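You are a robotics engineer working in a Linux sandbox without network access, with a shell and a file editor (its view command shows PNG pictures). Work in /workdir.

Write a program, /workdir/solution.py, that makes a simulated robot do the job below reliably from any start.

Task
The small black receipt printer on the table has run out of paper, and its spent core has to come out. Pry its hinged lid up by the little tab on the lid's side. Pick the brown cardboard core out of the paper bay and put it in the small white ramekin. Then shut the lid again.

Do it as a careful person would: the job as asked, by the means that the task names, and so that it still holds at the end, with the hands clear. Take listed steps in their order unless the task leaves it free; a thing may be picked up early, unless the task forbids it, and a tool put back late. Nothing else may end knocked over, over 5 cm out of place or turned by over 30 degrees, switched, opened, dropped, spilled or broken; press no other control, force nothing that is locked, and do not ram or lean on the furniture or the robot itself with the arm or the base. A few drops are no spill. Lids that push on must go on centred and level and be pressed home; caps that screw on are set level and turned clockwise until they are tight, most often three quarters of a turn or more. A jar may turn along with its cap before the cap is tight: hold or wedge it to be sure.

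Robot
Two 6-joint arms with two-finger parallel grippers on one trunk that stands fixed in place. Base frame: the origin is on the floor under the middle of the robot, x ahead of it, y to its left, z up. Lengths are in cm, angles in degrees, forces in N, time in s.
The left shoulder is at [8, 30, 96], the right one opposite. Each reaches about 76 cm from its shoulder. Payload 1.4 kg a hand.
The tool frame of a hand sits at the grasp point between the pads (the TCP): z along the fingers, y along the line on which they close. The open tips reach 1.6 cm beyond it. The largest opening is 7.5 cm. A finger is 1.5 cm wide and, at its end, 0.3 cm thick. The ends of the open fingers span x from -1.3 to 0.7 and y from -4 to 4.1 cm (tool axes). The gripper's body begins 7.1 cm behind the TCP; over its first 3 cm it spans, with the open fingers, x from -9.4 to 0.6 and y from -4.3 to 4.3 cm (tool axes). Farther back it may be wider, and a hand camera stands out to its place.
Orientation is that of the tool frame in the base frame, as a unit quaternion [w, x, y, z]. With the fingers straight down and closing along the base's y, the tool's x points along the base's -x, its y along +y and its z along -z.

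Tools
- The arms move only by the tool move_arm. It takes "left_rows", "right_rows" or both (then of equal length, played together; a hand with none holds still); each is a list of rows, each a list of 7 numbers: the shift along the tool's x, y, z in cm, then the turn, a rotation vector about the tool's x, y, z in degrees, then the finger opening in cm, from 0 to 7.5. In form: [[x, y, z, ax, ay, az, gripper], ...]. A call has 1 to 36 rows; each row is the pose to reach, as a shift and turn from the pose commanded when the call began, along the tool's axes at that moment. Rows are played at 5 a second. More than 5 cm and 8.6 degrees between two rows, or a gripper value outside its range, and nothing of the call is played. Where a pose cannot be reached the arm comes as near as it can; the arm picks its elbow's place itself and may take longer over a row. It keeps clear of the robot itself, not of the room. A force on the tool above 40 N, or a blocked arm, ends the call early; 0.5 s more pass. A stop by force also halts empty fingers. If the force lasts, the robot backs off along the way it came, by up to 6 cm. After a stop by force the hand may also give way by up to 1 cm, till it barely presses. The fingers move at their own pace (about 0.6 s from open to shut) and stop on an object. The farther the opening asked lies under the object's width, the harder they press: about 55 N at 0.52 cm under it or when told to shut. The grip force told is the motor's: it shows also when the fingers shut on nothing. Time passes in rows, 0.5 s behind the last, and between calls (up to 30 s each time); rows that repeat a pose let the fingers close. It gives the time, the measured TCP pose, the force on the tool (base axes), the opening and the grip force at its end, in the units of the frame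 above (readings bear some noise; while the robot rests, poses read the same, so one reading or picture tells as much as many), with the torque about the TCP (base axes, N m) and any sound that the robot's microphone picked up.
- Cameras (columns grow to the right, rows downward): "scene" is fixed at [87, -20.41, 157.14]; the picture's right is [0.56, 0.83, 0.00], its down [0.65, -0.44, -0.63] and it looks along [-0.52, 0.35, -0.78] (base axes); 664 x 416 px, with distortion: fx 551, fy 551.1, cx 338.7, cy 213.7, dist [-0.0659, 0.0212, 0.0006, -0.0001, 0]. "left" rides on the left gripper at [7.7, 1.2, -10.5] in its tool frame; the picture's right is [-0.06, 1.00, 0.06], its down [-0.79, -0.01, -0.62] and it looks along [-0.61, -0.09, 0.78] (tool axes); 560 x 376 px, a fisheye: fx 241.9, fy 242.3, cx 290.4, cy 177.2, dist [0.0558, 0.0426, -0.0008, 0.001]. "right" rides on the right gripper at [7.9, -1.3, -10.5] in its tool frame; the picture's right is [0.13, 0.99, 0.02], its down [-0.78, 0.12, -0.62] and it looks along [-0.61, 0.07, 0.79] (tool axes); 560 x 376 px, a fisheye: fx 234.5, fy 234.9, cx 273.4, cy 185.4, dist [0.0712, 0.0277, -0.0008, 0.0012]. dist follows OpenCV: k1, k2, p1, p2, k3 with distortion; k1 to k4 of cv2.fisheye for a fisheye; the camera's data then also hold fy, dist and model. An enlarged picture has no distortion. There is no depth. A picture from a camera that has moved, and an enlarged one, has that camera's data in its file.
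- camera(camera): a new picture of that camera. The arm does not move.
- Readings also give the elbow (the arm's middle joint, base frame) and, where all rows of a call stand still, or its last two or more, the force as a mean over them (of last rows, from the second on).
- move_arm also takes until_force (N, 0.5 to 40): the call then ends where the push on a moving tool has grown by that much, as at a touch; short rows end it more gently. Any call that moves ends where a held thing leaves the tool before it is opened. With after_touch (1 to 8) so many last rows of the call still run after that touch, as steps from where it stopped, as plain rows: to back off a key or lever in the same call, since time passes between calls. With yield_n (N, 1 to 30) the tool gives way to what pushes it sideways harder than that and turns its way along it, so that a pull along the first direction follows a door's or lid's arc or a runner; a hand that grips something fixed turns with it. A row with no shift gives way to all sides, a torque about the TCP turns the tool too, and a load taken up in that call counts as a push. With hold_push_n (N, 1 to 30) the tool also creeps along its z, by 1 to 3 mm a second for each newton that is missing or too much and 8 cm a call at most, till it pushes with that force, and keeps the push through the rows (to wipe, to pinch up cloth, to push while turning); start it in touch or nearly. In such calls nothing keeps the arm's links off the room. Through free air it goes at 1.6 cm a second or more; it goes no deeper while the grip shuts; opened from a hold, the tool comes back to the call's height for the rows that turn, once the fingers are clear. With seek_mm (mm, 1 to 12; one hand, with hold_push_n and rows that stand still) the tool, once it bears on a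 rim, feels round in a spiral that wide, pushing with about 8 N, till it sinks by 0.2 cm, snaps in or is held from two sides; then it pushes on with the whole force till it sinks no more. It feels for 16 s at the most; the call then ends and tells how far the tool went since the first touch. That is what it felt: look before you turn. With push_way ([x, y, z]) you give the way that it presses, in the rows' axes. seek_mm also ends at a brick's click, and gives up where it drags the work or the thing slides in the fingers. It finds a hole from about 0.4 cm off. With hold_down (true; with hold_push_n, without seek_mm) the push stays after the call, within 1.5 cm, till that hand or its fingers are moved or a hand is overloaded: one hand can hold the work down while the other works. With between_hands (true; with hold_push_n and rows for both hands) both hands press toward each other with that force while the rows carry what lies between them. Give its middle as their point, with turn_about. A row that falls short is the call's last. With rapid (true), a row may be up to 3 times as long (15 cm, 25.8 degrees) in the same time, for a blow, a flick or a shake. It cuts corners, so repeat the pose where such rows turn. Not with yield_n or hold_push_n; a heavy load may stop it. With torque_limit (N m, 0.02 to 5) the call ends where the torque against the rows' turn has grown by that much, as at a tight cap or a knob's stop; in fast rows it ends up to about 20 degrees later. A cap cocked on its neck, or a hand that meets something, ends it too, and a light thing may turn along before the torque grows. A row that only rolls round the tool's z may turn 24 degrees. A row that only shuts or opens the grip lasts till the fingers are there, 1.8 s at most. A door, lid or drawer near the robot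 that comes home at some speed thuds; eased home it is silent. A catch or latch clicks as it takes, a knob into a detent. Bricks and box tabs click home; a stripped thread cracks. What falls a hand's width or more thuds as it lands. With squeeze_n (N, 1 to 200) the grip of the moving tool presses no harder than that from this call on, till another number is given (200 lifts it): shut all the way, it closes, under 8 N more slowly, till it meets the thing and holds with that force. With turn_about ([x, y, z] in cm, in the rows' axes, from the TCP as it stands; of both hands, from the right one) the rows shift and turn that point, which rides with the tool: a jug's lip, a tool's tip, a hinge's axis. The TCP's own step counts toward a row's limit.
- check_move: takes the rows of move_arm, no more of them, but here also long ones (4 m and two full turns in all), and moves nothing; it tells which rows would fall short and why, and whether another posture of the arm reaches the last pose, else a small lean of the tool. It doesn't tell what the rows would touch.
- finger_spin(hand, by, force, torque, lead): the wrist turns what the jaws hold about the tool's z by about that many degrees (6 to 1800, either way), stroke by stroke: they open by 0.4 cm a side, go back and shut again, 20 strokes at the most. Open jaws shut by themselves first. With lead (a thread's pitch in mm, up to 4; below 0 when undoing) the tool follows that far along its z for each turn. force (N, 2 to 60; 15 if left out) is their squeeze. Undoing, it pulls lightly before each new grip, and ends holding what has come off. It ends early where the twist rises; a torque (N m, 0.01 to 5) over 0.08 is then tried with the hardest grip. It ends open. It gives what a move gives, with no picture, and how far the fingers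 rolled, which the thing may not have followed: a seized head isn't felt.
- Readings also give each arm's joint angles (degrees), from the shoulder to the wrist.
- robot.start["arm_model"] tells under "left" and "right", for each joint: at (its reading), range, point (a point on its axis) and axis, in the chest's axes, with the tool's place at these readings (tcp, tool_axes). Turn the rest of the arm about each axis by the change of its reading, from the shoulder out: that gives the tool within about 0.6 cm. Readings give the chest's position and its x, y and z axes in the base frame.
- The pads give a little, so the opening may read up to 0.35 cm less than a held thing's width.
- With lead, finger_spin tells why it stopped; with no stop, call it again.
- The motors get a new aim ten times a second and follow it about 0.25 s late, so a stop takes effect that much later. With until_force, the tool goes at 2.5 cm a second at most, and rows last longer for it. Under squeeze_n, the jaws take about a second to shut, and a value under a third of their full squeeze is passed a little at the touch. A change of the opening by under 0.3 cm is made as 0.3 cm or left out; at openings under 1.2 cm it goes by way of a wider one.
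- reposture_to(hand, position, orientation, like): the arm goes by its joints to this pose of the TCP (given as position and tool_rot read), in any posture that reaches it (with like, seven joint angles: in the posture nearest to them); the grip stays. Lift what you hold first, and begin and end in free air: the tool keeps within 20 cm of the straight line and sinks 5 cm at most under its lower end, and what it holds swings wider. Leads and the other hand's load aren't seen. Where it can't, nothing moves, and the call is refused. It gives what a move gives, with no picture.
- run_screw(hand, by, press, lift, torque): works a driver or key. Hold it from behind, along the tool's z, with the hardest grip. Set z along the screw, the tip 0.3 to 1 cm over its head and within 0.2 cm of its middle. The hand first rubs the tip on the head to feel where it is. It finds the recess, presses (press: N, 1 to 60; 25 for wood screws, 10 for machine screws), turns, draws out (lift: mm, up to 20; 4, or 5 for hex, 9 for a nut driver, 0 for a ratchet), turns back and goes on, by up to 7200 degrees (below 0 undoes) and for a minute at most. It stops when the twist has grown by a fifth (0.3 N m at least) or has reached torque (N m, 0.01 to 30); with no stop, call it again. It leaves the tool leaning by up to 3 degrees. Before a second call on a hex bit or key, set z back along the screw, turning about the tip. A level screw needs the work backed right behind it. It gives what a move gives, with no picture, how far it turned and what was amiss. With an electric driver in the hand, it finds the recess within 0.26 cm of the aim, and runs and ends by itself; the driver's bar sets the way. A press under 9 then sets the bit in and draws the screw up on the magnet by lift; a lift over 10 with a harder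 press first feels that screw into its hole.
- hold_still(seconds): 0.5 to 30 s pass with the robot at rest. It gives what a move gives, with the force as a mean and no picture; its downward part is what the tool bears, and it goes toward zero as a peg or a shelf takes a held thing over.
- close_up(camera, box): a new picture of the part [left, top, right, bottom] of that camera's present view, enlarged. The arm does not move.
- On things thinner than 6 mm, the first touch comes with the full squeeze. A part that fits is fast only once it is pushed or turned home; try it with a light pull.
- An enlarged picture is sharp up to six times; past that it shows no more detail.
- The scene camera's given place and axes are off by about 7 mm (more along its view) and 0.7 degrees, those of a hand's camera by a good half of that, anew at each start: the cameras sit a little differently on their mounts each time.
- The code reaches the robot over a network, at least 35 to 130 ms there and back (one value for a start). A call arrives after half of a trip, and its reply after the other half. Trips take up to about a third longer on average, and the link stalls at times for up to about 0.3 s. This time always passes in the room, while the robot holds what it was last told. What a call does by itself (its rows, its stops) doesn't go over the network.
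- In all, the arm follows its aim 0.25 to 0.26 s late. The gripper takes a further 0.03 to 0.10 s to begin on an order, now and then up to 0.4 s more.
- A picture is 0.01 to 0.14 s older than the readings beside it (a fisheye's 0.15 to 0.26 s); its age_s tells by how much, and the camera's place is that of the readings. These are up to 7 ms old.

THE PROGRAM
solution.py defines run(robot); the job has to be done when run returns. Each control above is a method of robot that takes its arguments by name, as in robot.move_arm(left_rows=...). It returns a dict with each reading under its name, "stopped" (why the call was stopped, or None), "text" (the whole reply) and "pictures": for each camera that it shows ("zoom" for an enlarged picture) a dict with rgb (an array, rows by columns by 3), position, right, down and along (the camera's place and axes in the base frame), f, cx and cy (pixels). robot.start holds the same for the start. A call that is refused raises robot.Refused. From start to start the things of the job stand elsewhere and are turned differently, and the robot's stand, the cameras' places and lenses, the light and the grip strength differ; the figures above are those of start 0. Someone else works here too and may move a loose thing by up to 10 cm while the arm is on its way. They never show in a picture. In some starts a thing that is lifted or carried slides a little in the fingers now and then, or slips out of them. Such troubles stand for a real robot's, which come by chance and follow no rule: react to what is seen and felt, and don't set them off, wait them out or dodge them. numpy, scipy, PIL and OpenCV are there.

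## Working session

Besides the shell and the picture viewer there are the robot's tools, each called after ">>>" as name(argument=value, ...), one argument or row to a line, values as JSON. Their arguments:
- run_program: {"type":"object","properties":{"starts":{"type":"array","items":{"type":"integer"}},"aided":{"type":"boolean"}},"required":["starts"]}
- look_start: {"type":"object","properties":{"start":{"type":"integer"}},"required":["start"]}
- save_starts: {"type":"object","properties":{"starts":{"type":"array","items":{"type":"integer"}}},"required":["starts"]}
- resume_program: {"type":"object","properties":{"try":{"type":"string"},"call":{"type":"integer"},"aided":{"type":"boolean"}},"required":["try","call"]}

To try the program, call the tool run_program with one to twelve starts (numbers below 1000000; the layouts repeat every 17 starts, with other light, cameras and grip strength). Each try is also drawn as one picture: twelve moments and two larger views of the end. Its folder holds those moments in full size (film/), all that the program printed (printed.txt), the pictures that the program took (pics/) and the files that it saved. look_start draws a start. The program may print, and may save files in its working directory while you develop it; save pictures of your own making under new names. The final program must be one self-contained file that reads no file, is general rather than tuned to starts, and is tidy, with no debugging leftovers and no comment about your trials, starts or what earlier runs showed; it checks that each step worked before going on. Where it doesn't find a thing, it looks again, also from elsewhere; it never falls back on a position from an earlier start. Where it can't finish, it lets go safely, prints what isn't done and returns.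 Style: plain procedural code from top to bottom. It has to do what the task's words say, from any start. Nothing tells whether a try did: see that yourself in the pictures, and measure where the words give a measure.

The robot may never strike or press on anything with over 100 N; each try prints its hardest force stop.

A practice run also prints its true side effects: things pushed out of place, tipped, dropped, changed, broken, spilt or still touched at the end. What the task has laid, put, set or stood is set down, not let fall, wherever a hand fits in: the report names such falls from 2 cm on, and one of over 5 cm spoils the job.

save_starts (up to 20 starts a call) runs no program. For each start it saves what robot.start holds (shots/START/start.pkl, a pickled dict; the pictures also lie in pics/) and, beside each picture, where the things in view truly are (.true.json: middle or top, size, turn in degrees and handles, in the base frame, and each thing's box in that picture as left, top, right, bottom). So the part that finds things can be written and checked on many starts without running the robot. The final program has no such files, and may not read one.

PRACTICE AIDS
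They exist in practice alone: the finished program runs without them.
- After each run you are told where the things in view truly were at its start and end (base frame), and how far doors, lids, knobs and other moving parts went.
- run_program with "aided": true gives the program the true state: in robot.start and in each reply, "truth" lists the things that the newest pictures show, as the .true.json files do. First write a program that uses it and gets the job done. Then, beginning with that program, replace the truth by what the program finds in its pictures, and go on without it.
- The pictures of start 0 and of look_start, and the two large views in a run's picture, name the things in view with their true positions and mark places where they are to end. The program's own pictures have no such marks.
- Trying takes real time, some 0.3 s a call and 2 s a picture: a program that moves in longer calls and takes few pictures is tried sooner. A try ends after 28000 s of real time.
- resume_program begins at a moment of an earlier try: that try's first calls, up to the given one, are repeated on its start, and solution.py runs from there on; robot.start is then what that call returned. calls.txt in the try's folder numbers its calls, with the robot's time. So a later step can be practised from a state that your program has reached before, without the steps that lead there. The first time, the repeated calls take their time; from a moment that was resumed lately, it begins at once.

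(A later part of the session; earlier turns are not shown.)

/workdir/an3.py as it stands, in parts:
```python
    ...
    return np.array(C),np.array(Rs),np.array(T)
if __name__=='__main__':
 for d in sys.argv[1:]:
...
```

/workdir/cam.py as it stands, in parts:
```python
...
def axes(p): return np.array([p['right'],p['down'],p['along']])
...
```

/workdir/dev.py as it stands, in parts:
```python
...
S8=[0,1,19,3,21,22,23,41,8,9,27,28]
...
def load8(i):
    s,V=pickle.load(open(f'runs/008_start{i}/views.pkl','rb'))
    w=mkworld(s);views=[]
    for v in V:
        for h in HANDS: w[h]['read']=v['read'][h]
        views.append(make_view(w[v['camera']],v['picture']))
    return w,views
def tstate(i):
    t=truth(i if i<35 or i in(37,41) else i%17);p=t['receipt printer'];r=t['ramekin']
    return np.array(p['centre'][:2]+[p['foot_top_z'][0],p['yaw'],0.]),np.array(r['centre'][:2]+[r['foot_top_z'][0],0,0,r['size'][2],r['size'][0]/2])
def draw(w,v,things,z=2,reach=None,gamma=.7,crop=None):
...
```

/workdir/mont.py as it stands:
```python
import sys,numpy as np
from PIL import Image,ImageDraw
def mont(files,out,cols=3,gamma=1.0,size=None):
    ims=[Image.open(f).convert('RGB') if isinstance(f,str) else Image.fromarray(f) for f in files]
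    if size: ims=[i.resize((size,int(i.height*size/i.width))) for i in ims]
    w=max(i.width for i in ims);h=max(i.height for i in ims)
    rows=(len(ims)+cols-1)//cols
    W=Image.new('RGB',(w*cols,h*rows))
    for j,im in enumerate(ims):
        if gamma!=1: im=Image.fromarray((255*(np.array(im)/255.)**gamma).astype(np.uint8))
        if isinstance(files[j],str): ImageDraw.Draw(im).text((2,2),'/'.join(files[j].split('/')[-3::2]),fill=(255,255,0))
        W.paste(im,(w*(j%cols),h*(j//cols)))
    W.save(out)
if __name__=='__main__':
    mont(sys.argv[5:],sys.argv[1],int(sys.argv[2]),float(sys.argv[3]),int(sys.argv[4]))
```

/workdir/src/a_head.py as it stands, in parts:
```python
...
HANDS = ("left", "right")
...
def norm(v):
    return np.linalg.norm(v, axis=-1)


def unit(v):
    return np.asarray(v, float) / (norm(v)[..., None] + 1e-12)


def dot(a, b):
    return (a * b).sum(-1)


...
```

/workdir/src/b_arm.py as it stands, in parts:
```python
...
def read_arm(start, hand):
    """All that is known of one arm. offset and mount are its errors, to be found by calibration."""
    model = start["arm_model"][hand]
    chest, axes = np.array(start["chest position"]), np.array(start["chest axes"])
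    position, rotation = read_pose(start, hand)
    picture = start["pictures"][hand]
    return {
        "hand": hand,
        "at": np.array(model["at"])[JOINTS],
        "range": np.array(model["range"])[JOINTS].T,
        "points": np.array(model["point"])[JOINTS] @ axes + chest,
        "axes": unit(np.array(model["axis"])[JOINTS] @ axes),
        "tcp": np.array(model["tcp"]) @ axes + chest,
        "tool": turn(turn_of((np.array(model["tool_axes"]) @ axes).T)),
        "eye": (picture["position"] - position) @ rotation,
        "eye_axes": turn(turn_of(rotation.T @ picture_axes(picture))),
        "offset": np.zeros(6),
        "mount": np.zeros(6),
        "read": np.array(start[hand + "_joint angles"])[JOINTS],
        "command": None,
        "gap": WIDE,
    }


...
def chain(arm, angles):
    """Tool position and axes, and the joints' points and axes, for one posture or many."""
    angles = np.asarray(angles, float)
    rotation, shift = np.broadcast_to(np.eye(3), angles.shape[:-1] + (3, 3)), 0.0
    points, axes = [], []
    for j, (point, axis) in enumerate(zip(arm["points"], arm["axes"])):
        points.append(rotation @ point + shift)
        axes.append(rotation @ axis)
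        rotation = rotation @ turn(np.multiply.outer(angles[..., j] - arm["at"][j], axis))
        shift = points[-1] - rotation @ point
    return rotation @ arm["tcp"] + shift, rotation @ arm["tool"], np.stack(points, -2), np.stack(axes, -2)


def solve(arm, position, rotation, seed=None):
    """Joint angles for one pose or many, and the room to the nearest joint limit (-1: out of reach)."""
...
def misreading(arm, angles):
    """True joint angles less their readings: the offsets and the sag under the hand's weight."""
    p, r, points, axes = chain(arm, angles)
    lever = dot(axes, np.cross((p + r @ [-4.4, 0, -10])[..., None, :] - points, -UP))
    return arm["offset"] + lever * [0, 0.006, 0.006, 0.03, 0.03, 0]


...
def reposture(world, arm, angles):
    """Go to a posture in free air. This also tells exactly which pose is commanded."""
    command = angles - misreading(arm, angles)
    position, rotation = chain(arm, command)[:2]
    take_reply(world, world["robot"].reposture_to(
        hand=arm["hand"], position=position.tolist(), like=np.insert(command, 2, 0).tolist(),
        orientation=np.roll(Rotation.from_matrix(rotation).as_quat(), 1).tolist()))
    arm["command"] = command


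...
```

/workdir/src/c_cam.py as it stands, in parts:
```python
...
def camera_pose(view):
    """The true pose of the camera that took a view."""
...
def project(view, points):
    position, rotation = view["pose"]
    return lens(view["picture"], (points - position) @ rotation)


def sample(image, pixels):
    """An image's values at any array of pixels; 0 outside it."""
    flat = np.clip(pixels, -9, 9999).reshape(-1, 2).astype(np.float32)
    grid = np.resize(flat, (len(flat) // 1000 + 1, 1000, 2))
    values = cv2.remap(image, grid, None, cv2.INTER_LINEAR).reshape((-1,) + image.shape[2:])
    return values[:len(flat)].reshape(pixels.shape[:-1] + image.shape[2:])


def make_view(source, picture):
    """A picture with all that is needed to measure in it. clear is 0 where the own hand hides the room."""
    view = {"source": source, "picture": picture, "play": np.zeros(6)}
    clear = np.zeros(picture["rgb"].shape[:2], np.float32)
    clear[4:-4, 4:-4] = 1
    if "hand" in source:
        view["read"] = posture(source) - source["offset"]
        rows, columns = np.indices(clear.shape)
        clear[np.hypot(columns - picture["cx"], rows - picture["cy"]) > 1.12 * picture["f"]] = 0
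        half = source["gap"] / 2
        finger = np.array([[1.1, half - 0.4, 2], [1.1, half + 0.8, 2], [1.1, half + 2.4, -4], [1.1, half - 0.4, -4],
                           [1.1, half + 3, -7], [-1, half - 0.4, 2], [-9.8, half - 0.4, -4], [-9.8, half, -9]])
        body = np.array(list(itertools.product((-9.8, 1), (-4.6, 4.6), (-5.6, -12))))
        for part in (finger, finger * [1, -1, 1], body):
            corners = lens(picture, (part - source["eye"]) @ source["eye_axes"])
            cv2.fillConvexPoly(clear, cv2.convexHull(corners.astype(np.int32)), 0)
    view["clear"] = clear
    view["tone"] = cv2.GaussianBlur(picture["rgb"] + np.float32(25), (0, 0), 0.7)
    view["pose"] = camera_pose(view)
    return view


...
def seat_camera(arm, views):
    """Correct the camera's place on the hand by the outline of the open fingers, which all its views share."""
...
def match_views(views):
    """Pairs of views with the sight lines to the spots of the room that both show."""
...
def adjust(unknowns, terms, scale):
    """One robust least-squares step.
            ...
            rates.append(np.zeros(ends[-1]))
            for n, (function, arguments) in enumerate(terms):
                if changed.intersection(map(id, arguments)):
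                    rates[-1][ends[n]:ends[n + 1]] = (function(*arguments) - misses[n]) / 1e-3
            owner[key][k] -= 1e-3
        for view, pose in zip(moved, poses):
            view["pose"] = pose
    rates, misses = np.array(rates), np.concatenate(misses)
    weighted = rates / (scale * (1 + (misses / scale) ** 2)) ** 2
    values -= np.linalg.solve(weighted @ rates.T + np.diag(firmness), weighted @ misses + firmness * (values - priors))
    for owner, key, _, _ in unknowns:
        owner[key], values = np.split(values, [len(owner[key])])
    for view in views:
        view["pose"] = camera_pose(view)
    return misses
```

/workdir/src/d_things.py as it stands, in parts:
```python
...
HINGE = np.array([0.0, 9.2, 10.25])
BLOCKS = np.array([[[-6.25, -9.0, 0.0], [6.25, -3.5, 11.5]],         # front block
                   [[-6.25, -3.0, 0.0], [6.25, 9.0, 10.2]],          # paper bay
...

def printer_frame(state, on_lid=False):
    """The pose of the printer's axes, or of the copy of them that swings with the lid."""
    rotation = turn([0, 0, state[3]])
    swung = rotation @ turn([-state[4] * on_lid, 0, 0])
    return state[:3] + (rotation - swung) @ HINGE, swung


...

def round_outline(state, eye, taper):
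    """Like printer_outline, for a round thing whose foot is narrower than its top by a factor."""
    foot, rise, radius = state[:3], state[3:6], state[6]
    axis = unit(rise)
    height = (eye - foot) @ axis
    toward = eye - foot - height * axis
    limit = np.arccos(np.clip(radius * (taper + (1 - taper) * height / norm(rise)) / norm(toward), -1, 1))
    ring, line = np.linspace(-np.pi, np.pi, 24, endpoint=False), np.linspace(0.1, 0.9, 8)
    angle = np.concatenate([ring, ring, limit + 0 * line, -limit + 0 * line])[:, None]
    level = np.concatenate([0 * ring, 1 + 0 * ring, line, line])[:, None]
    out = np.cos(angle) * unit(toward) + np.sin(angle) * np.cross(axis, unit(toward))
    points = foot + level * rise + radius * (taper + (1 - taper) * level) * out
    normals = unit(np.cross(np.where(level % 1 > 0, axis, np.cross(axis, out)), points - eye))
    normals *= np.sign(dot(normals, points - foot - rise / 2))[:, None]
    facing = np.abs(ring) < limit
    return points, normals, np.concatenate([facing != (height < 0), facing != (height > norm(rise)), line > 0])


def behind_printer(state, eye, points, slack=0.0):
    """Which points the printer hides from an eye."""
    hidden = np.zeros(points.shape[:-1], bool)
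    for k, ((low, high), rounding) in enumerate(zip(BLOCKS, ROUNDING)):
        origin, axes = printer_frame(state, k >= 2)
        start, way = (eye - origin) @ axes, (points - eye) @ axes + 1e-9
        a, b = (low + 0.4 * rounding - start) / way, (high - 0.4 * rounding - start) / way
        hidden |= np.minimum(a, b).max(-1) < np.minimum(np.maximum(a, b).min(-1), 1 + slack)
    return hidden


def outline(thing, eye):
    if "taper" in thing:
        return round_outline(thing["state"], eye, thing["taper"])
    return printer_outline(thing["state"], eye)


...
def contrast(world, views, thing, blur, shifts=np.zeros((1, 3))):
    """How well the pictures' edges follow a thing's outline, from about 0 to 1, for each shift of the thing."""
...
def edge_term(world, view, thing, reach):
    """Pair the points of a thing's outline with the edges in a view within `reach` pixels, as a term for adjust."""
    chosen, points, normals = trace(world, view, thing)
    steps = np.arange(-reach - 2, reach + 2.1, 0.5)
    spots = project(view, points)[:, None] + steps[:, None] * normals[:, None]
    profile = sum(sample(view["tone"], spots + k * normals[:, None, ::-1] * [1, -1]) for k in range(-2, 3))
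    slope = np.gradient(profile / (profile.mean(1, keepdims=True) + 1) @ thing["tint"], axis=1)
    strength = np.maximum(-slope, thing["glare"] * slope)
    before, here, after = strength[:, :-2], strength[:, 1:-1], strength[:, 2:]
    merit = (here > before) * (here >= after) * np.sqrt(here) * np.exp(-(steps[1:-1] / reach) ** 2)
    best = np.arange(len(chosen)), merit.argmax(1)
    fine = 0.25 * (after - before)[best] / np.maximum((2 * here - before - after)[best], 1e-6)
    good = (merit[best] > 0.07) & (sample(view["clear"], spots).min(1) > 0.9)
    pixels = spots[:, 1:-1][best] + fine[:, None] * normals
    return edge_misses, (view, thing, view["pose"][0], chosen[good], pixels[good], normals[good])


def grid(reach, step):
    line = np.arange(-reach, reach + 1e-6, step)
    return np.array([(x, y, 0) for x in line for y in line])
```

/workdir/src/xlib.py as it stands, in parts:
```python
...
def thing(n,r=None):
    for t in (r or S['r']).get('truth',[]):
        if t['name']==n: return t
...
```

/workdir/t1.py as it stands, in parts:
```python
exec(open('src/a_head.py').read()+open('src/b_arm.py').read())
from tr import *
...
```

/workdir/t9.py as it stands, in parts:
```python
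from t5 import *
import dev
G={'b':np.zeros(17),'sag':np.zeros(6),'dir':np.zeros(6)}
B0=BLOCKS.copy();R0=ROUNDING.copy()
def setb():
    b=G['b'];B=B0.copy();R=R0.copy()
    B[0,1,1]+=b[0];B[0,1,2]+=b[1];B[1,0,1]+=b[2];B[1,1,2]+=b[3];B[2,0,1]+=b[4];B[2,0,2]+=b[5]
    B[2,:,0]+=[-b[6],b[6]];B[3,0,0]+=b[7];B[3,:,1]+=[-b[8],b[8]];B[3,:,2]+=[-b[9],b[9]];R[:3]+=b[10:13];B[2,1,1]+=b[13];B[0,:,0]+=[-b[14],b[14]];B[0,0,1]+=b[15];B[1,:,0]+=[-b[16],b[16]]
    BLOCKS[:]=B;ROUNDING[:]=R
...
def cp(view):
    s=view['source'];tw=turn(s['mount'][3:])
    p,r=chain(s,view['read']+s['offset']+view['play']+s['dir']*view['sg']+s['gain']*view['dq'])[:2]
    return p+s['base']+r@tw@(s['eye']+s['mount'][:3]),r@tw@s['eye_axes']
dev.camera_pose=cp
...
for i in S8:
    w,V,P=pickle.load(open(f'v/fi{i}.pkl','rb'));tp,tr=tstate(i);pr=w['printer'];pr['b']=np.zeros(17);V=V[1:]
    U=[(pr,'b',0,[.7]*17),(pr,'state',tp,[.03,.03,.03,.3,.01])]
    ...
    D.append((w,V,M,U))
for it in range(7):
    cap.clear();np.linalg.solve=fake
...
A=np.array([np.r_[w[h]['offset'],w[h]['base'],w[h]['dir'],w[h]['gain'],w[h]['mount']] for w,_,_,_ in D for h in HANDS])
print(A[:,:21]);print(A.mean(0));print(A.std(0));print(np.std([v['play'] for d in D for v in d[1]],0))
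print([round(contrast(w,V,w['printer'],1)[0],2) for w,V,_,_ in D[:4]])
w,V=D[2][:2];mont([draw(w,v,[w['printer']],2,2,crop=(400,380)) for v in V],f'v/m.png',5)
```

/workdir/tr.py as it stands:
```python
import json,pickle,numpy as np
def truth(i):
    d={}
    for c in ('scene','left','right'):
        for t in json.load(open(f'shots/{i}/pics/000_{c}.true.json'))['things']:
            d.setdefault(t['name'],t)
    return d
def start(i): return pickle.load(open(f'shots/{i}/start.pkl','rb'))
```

```bash
cd /workdir && python3 - <<'E'
p='src/b_arm.py';s=open(p).read()
s=s.replace('''angles.shape[:-1] + (3, 3)), 0.0''','''angles.shape[:-1] + (3, 3)), arm["base"]''')
s=s.replace('''        "offset": np.zeros(6),''','''        "offset": np.zeros(6),
        "base": np.zeros(3),''')
s=s.replace('offset and mount are its errors','offset, base and mount are its errors')
s=s.replace('position=position.tolist()','position=(position - arm["base"]).tolist()')
open(p,'w').write(s)
p='src/d_things.py';s=open(p).read()
s=s.replace('''for k in range(-2, 3))
    slope = np.gradient(profile / (profile.mean(1, keepdims=True) + 1) @ thing["tint"], axis=1)''','''for k in range(-2, 3)) ** GAMMA
    slope = np.gradient(profile / (profile.mean(1, keepdims=True) + 1) @ thing["tint"], axis=1) / GAMMA''')
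s=s.replace('HINGE =','GAMMA = 2\nHINGE =')
open(p,'w').write(s)
s=open('t9.py').read()
s=s.replace("return p+s['base']+","return p+").replace("B[0,0,1]+=b[15];","B[0,0,1]+=b[15];B[1,1,1]-=b[15];").replace("import dev\n","import dev\ndev.GAMMA=float(sys.argv[1])\n")
s=s.replace("print(A[:,:21]);","HM=np.array([chain(w[h],w[h]['at']+misreading(w[h],w[h]['at']))[0]-w[h]['tcp'] for w,_,_,_ in D for h in HANDS]);print('home',HM.mean(0),HM.std(0));").replace("[.5]*6","[.01]*6").replace('range(7)','range(8)')
open('t9.py','w').write(s)
E
export OMP_NUM_THREADS=1 OPENBLAS_NUM_THREADS=1; python3 t9.py 2 > v/o1 & python3 t9.py 3 >v/o2; wait; tail -n 9 v/o1 v/o2
```

```text
==> v/o1 <==
[ 0.23  0.16  0.1  -0.05  0.14 -0.09 -0.02  0.22 -0.    0.01 -0.12 -0.17  0.23  0.08 -0.06  0.18 -0.08]
[ 0.25  0.17  0.11 -0.06  0.15 -0.1  -0.01  0.23  0.01  0.01 -0.11 -0.18  0.25  0.09 -0.06  0.18 -0.09]
[ 0.25  0.17  0.11 -0.06  0.15 -0.11 -0.01  0.24  0.01  0.   -0.1  -0.18  0.26  0.09 -0.06  0.19 -0.09]
[[[-6.19, -8.81, 0.0], [6.19, -3.25, 11.67]], [[-6.16, -2.89, 0.0], [6.16, 8.81, 10.14]], [[-6.24, -2.55, 10.19], [6.24, 9.09, 11.8]], [[-7.16, -2.01, 11.05], [-6.2, 1.01, 11.55]]] [0.7  0.02 0.86 0.2 ]
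home [ 0.26 -0.01 -0.08] [0.15 0.12 0.1 ]
[ 0.11  0.09 -0.07 -0.19  0.44  0.12  0.25 -0.03  0.11 -0.04  0.    0.03  0.02 -0.02 -0.1  -0.    0.   -0.    0.    0.   -0.   -0.01  0.01  0.01  0.05 -0.09 -0.06]
[0.33 0.2  0.26 2.27 1.26 2.19 0.9  0.37 0.24 0.03 0.03 0.06 0.03 0.04 0.04 0.   0.   0.   0.   0.   0.   0.01 0.01 0.02 0.24 0.2  0.07]
[0.05 0.04 0.03 0.03 0.05 0.04]
[np.float64(0.39), np.float64(0.39), np.float64(0.32), np.float64(0.35)]

==> v/o2 <==
[ 0.26  0.18  0.08 -0.04  0.12 -0.09  0.01  0.23 -0.    0.03 -0.1  -0.15  0.25  0.09 -0.04  0.16 -0.04]
[ 0.27  0.19  0.09 -0.04  0.13 -0.09  0.01  0.24  0.    0.03 -0.09 -0.15  0.27  0.1  -0.04  0.16 -0.05]
[ 0.27  0.19  0.09 -0.04  0.13 -0.09  0.01  0.25  0.01  0.03 -0.09 -0.15  0.28  0.1  -0.04  0.16 -0.05]
[[[-6.21, -8.84, 0.0], [6.21, -3.23, 11.69]], [[-6.2, -2.91, 0.0], [6.2, 8.84, 10.16]], [[-6.26, -2.57, 10.21], [6.26, 9.1, 11.8]], [[-7.15, -2.01, 11.02], [-6.2, 1.01, 11.58]]] [0.71 0.05 0.88 0.2 ]
home [ 0.24 -0.   -0.06] [0.16 0.13 0.1 ]
[ 0.11  0.1  -0.04 -0.22  0.43  0.13  0.24 -0.03  0.15 -0.05  0.    0.04  0.02 -0.03 -0.1  -0.    0.   -0.    0.    0.   -0.   -0.01  0.01  0.    0.05 -0.09 -0.07]
[0.33 0.21 0.27 2.28 1.24 2.18 0.89 0.37 0.24 0.03 0.04 0.06 0.03 0.04 0.05 0.   0.   0.   0.   0.   0.   0.01 0.01 0.02 0.24 0.2  0.06]
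[0.05 0.04 0.03 0.03 0.05 0.04]
[np.float64(0.38), np.float64(0.38), np.float64(0.32), np.float64(0.35)]
```

```bash
cd /workdir && python3 - <<'E'
p='src/d_things.py';s=open(p).read()
s=s.replace('GAMMA = 2\n','').replace('GAMMA','2')
a=s.index('BLOCKS =');b=s.index('\n\n\ndef printer_frame')
s=s[:a]+'''BLOCKS = np.array([[[-6.22, -9.0, 0.0], [6.22, -3.42, 11.68]],       # front block
                   [[-6.2, -3.07, 0.0], [6.2, 8.95, 10.15]],         # paper bay
                   [[-6.25, -2.73, 10.2], [6.25, 8.95, 11.8]],       # lid
                   [[-7.2, -2.0, 11.05], [-6.2, 1.0, 11.55]]])       # tab
ROUNDING = np.array([0.7, 0.1, 0.75, 0.2])'''+s[b:]
open(p,'w').write(s)
E
cat > t5.py <<'E'
from dev import *
PLAY=[.12,.1,.12,.12,.12,.2]
def home(a): return a['base']+a['tcp']-chain(a,a['at']+misreading(a,a['at']))[0]
def unk(w,V): return [u for h in HANDS for u in ((w[h],'offset',0,[.4,.4,.4,3,3,3]),(w[h],'mount',0,[.05,.03,.07,.3,.3,.3]),(w[h],'base',home(w[h]),[.2]*3))]+[(v,'play',0,PLAY) for v in V[1:]]
if __name__=='__main__':
  W=[]
  for i in S8:
    w,V=load8(i);t=time.time()
    for h in HANDS: seat_camera(w[h],[v for v in V if v['source'] is w[h]])
    P=match_views(V[1:]);M=[(match_misses,p) for p in P]
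    for sc in (30,15,8,4,2,1,1): adjust(unk(w,V),M,sc)
    tp,tr=tstate(i);pr=w['printer']={'state':tp+[.5,-.5,.7,4,0],'tint':(-.33,-.33,-.33),'glare':.8}
    for reach in (10,8,6,4,3,3,2,2): e=adjust(unk(w,V)+[(pr,'state',tp,[3,3,3,9,.01])],M+[edge_term(w,v,pr,reach) for v in V[1:]],max(1,reach/3))
    print(i,pr['state']-tp,'%.1f'%(time.time()-t),np.array([contrast(w,[v],pr,1)[0] for v in V]))
    for v in V:
        for k in [k for k in v if isinstance(k,tuple)]: del v[k]
    pickle.dump((w,V,P),open(f'v/fi{i}.pkl','wb'))
    ra={'state':tr.copy(),'tint':(.33,.33,.33),'glare':.5,'taper':.9}
    if i in (1,22,41,8,9,27,23,0): W+=[draw(w,v,[ra],2,crop=(160,160)) for v in V if sample(v['clear'],project(v,tr[None,:3]+[0,0,3]))[0]>0 or 1][:13]
  mont(W,'v/m.png',13)
E
export OMP_NUM_THREADS=1 OPENBLAS_NUM_THREADS=1; python3 t5.py
```

```text
0 [ 0.26 -0.38  0.47  2.13  0.  ] 4.3 [0.26 0.06 0.12 0.21 0.22 0.11 0.13 0.2  0.28 0.24 0.21 0.15 0.17 0.31 0.2 ]
1 [ 0.43 -0.36  0.46  2.64 -0.  ] 5.4 [0.12 0.08 0.18 0.17 0.09 0.06 0.15 0.14 0.11 0.19 0.18 0.13 0.09 0.1  0.17]
19 [ 0.73 -0.52  0.3   1.89  0.  ] 6.2 [ 0.01  0.17  0.18  0.17  0.11 -0.03  0.11  0.21  0.2   0.13  0.26  0.12  0.04  0.2   0.16]
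3 [ 0.43 -0.38  0.3   1.66 -0.  ] 5.7 [ 0.05  0.21  0.07  0.14  0.31  0.12  0.28  0.2   0.16 -0.01  0.15  0.24  0.03  0.16  0.22]
21 [ 0.77 -0.32  0.27  2.04  0.  ] 6.5 [0.24 0.18 0.2  0.26 0.18 0.1  0.09 0.16 0.19 0.14 0.2  0.15 0.1  0.13 0.14]
22 [ 0.27 -0.42  0.42  2.74 -0.  ] 6.3 [0.14 0.26 0.1  0.28 0.3  0.12 0.32 0.36 0.27 0.12 0.21 0.2  0.17 0.2  0.18]
23 [ 0.53 -0.52  0.41  1.5   0.  ] 5.3 [0.13 0.13 0.19 0.22 0.21 0.04 0.12 0.18 0.16 0.2  0.25 0.13 0.11 0.26 0.23]
41 [ 0.33 -0.42  0.44  2.09 -0.  ] 5.8 [0.07 0.25 0.18 0.23 0.21 0.15 0.18 0.14 0.25 0.15 0.26 0.2  0.06 0.17 0.22]
8 [ 0.45 -0.4   0.48  3.   -0.  ] 3.7 [0.15 0.14 0.03 0.2  0.16 0.1  0.24 0.26 0.21 0.16 0.21 0.2  0.16 0.16 0.15]
9 [ 0.55 -0.28  0.27  1.89  0.  ] 5.6 [0.19 0.14 0.21 0.26 0.23 0.03 0.12 0.16 0.26 0.22 0.19 0.21 0.19 0.28 0.27]
27 [ 0.57 -0.43  0.49  2.16 -0.  ] 6.5 [0.26 0.11 0.03 0.1  0.12 0.07 0.21 0.19 0.18 0.18 0.22 0.22 0.21 0.1  0.11]
28 [ 0.2  -0.56  0.61  3.52 -0.  ] 6.0 [ 0.13 -0.07  0.06  0.18  0.24  0.14  0.    0.05  0.16  0.13  0.16  0.19  0.14  0.19  0.17]
```

View /workdir/v/m.png

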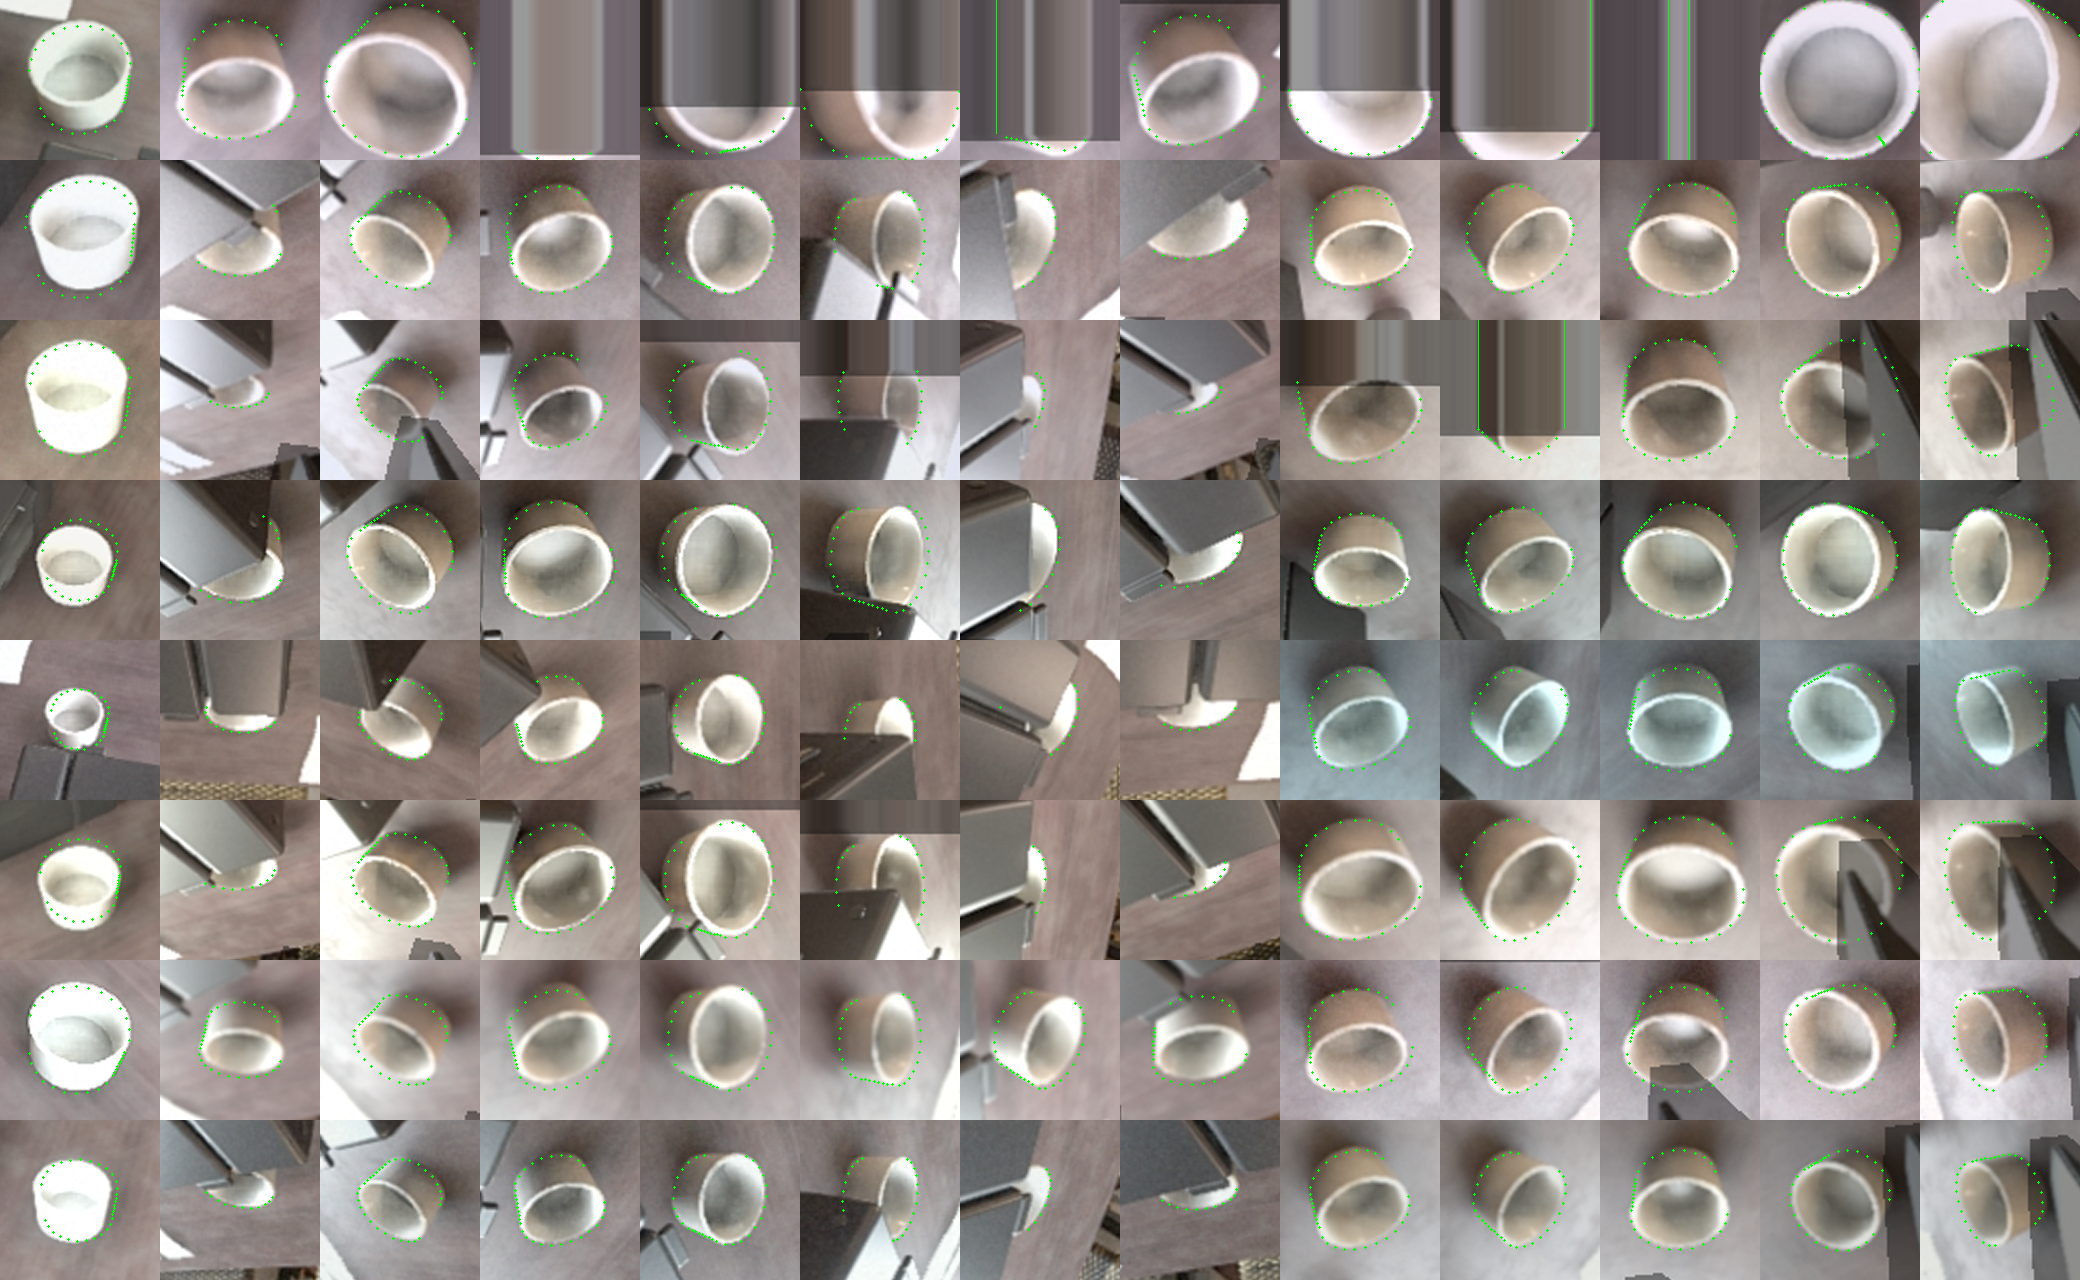

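```bash
cd /workdir && python3 - <<'E'
p='src/c_cam.py';s=open(p).read()
s=s.replace('''    weighted = rates / (scale * (1 + (misses / scale) ** 2)) ** 2
    values -= np.linalg.solve(weighted @ rates.T + np.diag(firmness), weighted @ misses + firmness * (values - priors))
''','''    step = 0 * values
    for width in np.geomspace(scale, max(1, scale / 4), 10):
        weighted = rates / (width + (misses + step @ rates) ** 2 / width) ** 2
        pull = weighted @ misses + firmness * (values - priors)
        step = -np.linalg.solve(weighted @ rates.T + np.diag(firmness), pull)
    values += step
''').replace('''        view["pose"] = camera_pose(view)
    return misses
''','''        view["pose"] = camera_pose(view)
''')
open(p,'w').write(s)
p='src/d_things.py';s=open(p).read()
a=s.index('def round_outline');b=s.index('def behind_printer')
s=s[:a]+'''def round_outline(state, eye, taper, lip):
    """Like printer_outline, for a round thing with its foot narrower by a factor and, if it has one, its lip."""
    foot, rise, radius = state[:3], state[3:6], state[6]
    axis = unit(rise)
    height = (eye - foot) @ axis
    toward = eye - foot - height * axis
    limit = np.arccos(np.clip(radius * (taper + (1 - taper) * height / norm(rise)) / norm(toward), -1, 1))
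    ring, line = np.linspace(-np.pi, np.pi, 24, endpoint=False), np.linspace(0.1, 0.9, 4 if lip else 16)
    angle = np.concatenate([ring, ring, ring, limit + 0 * line, -limit + 0 * line])[:, None]
    level = np.concatenate([1 + 0 * ring, 1 + 0 * ring, 0 * ring, line, line])[:, None]
    inner = np.arange(len(angle))[:, None] < len(ring)
    out = np.cos(angle) * unit(toward) + np.sin(angle) * np.cross(axis, unit(toward))
    points = foot + level * rise + (radius * (taper + (1 - taper) * level) - lip * inner) * out
    facing, has_lip = np.abs(ring) < limit, np.full(len(ring), lip > 0)
    real = [has_lip, has_lip | (facing != (height > norm(rise))), facing != (height < 0), [limit > 0.3] * 2 * len(line)]
    return points, np.where(inner, -out, out), np.concatenate(real)


'''+s[b:]
s=s.replace('thing["taper"])','thing["taper"], thing["lip"])')
open(p,'w').write(s)
E
grep -n "normals" src/d_things.py | head -20
```

```text
33:    """Points of the outline as seen from an eye, the outward normals there, and which points really are on it."""
40:        normals = unit(face_a * np.abs(dot(to_eye, face_b))[:, None] + face_b * np.abs(dot(to_eye, face_a))[:, None])
42:        parts.append(((points + rounding * normals) @ axes.T + origin, normals @ axes.T, real))
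82:    """The part of a thing's outline that a view can show: which points, where, and their normals in the picture."""
84:    points, normals, real = outline(thing, eye)
88:    return chosen, points, unit(project(view, points + 0.01 * normals[chosen]) - project(view, points))
100:        _, points, normals = trace(world, view, thing)
103:            across, along = x * normals[:, 0] + y * normals[:, 1], x * normals[:, 1] - y * normals[:, 0]
109:def edge_misses(view, thing, eye, chosen, pixels, normals):
110:    return dot(project(view, outline(thing, eye)[0][chosen]) - pixels, normals)
115:    chosen, points, normals = trace(world, view, thing)
117:    spots = project(view, points)[:, None] + steps[:, None] * normals[:, None]
118:    profile = sum(sample(view["tone"], spots + k * normals[:, None, ::-1] * [1, -1]) for k in range(-2, 3)) ** 2
126:    pixels = spots[:, 1:-1][best] + fine[:, None] * normals
127:    return edge_misses, (view, thing, view["pose"][0], chosen[good], pixels[good], normals[good])
```

```bash
cd /workdir && python3 - <<'E'
p='src/d_things.py';s=open(p).read()
s=s.replace('"""Points of the outline as seen from an eye, the outward normals there, and which points really are on it."""','"""Points of the outline as seen from an eye, the ways along it and out of it, and which points count."""')
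s=s.replace('@ axes.T + origin, normals @ axes.T, real))','@ axes.T + origin, along @ axes.T, normals @ axes.T, real))')
s=s.replace('return points, np.where(inner, -out, out), np.concatenate(real)','return points, np.where(level % 1 > 0, axis, np.cross(axis, out)), np.where(inner, -out, out), np.concatenate(real)')
s=s.replace('''    points, normals, real = outline(thing, eye)''','''    points, along, out, real = outline(thing, eye)''')
s=s.replace('''    return chosen, points, unit(project(view, points + 0.01 * normals[chosen]) - project(view, points))
''','''    along, out = project(view, points + 0.01 * np.array([along[chosen], out[chosen]])) - project(view, points)
    return chosen, points, unit(out - unit(along) * dot(unit(along), out)[:, None])
''')
open(p,'w').write(s)
E
cat > t5.py <<'E'
from dev import *
PLAY=[.12,.1,.12,.12,.12,.2]
def home(a): return a['base']+a['tcp']-chain(a,a['at']+misreading(a,a['at']))[0]
def unk(w,V): return [u for h in HANDS for u in ((w[h],'offset',0,[.4,.4,.4,3,3,3]),(w[h],'mount',0,[.05,.03,.07,.3,.3,.3]),(w[h],'base',home(w[h]),[.2]*3))]+[(v,'play',0,PLAY) for v in V[1:]]
if __name__=='__main__':
  W=[]
  for i in S8:
    w,V=load8(i);t=time.time()
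    for h in HANDS: seat_camera(w[h],[v for v in V if v['source'] is w[h]])
    P=match_views(V[1:]);M=[(match_misses,p) for p in P]
    for sc in (30,10,4,2): adjust(unk(w,V),M,sc)
    tp,tr=tstate(i);pr=w['printer']={'state':tp+[.8,-.8,1,5,0],'tint':(-.33,-.33,-.33),'glare':.8}
    for reach in (14,10,7,5): adjust([(pr,'state',tp,[3,3,3,9,.01])],[edge_term(w,v,pr,reach) for v in V[1:]],2*reach)
    s1=pr['state']-tp
    for reach in (5,3,2): adjust(unk(w,V)+[(pr,'state',tp,[3,3,3,9,.01])],M+[edge_term(w,v,pr,reach) for v in V[1:]],reach)
    print(i,s1[:4],(pr['state']-tp)[:4],'%.1f'%(time.time()-t),np.array([contrast(w,[v],pr,1)[0] for v in V]))
    for v in V:
        for k in [k for k in v if isinstance(k,tuple)]: del v[k]
    pickle.dump((w,V,P),open(f'v/fi{i}.pkl','wb'))
    ra={'state':tr.copy(),'tint':(.33,.33,.33),'glare':.3,'taper':.9,'lip':.4};t=time.time()
    G=grid(7.35,.7);C=[];z=pr['state'][2]
    for x in (36,51,66):
     for y in (-30,-15,0,15,30):
        ra['state']=np.array([x,y,z,0,0,4.2,4.05]);s=contrast(w,V[1:],ra,2,G);C.append((s.max(),*(G[s.argmax()][:2]+[x,y])))
    C=np.array(sorted(C)[::-1]);far=C[norm(C[:,1:3]-tr[:2])>4][0]
    ra['state'][:2]=C[0][1:3];U=[(ra,'state',ra['state'].copy(),[2,2,.1,.01,.01,.4,.3])]
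    for reach in (6,4,3,2): adjust(U,[edge_term(w,v,ra,reach) for v in V[1:]],reach)
    print('    ',C[0],far,ra['state']-tr,contrast(w,V[1:],ra,1),'%.1f'%(time.time()-t))
E
export OMP_NUM_THREADS=1 OPENBLAS_NUM_THREADS=1; python3 t5.py
```

```text
0 [ 0.06  0.01  0.11 -0.3 ] [ 0.    0.09  0.14 -0.16] 4.0 [0.25 0.21 0.4  0.38 0.36 0.23 0.22 0.27 0.33 0.37 0.45 0.41 0.31 0.41 0.23]
     [ 0.26 42.65  5.25] [ 0.03 69.85 36.65] [ 0.08  0.09  0.06  0.    0.   -0.09 -0.01] [0.36] 1.3
1 [ 0.07  0.09 -0.2  -0.  ] [0.06 0.09 0.05 0.04] 4.3 [0.3  0.34 0.23 0.4  0.31 0.31 0.32 0.31 0.36 0.34 0.41 0.29 0.27 0.29 0.35]
     [ 0.27 62.85  1.75] [  0.09  66.35 -12.55] [ 0.01  0.06 -0.09  0.    0.   -0.03 -0.04] [0.38] 1.2
19 [-0.07 -0.06 -0.03 -0.  ] [-0.04 -0.05 -0.12  0.24] 4.0 [0.1  0.23 0.21 0.32 0.28 0.07 0.35 0.39 0.26 0.3  0.33 0.29 0.22 0.27 0.27]
     [ 0.29 53.45  7.35] [  0.08  69.15 -16.75] [-0.04 -0.11 -0.21  0.01  0.   -0.07 -0.05] [0.43] 1.2
3 [ 0.26  0.17 -0.14  0.63] [0.14 0.   0.09 0.55] 3.5 [0.03 0.38 0.21 0.41 0.38 0.34 0.32 0.19 0.3  0.27 0.27 0.27 0.06 0.28 0.24]
     [ 0.21 60.75  9.05] [  0.05  67.75 -20.95] [-0.07 -0.01  0.01 -0.    0.   -0.12 -0.06] [0.36] 1.2
21 [ 0.03 -0.09 -0.33 -0.57] [ 0.06 -0.   -0.16 -0.19] 4.1 [0.22 0.16 0.21 0.33 0.24 0.15 0.3  0.36 0.2  0.34 0.37 0.37 0.23 0.28 0.3 ]
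     [ 0.43 49.25 -0.35] [  0.2   62.85 -13.95] [ 0.05  0.05 -0.14 -0.    0.   -0.02 -0.06] [0.53] 1.3
22 [ 0.18 -0.08 -0.03 -0.08] [ 0.14  0.02 -0.01  0.39] 4.6 [0.22 0.33 0.25 0.38 0.45 0.24 0.36 0.41 0.38 0.27 0.32 0.38 0.26 0.41 0.41]
     [ 0.15 62.85 15.35] [ 0.05 37.05 24.05] [ 0.17 -0.03 -0.1  -0.    0.   -0.06  0.  ] [0.27] 1.3
23 [-0.11 -0.01  0.04  0.09] [0.01 0.04 0.08 0.24] 4.2 [0.11 0.3  0.21 0.34 0.27 0.13 0.37 0.31 0.28 0.35 0.32 0.3  0.25 0.3  0.26]
     [ 0.3  57.65 -0.35] [ 0.05 38.45 15.35] [ 0.02  0.07 -0.06  0.    0.01 -0.01 -0.08] [0.46] 1.4
41 [-0.11 -0.19 -0.08 -0.11] [-0.03 -0.06 -0.01 -0.08] 5.3 [0.07 0.38 0.34 0.43 0.35 0.34 0.38 0.22 0.28 0.25 0.34 0.44 0.16 0.29 0.34]
     [ 0.24 64.25 10.45] [ 0.07 60.05 26.15] [-0.07  0.01 -0.11 -0.   -0.   -0.01 -0.01] [0.41] 1.4
8 [ 0.03 -0.09  0.04  0.45] [ 0.03 -0.05  0.01  0.4 ] 5.0 [0.14 0.33 0.22 0.35 0.38 0.23 0.49 0.43 0.32 0.3  0.37 0.38 0.28 0.34 0.38]
     [ 0.2  58.65 10.45] [ 0.04 38.45 24.05] [ 0.02 -0.05 -0.11  0.    0.   -0.   -0.02] [0.37] 1.3
9 [-0.27 -0.16  0.11 -0.45] [-0.05 -0.08  0.03  0.37] 5.1 [0.21 0.17 0.14 0.33 0.33 0.16 0.36 0.4  0.25 0.27 0.38 0.31 0.22 0.31 0.32]
     [ 0.19 64.95  9.05] [  0.14  69.85 -12.55] [ 0.01 -0.18 -0.13  0.   -0.    0.01 -0.03] [0.31] 1.4
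27 [-0.11  0.   -0.02 -0.56] [ 0.01  0.04 -0.08 -0.26] 5.0 [0.15 0.31 0.23 0.32 0.39 0.21 0.46 0.4  0.34 0.27 0.36 0.42 0.24 0.37 0.39]
     [ 0.18 64.25 11.85] [  0.06  67.05 -21.65] [-0.05 -0.03 -0.2  -0.   -0.   -0.04 -0.01] [0.32] 1.3
28 [-0.19 -0.11  0.01 -0.45] [-0.07 -0.02  0.02  0.16] 4.8 [0.17 0.21 0.33 0.36 0.41 0.28 0.23 0.25 0.35 0.3  0.41 0.38 0.24 0.43 0.18]
     [ 0.24 47.85  8.35] [ 0.03 69.15 37.35] [-0.02  0.1  -0.08 -0.   -0.   -0.04 -0.02] [0.39] 1.5
```

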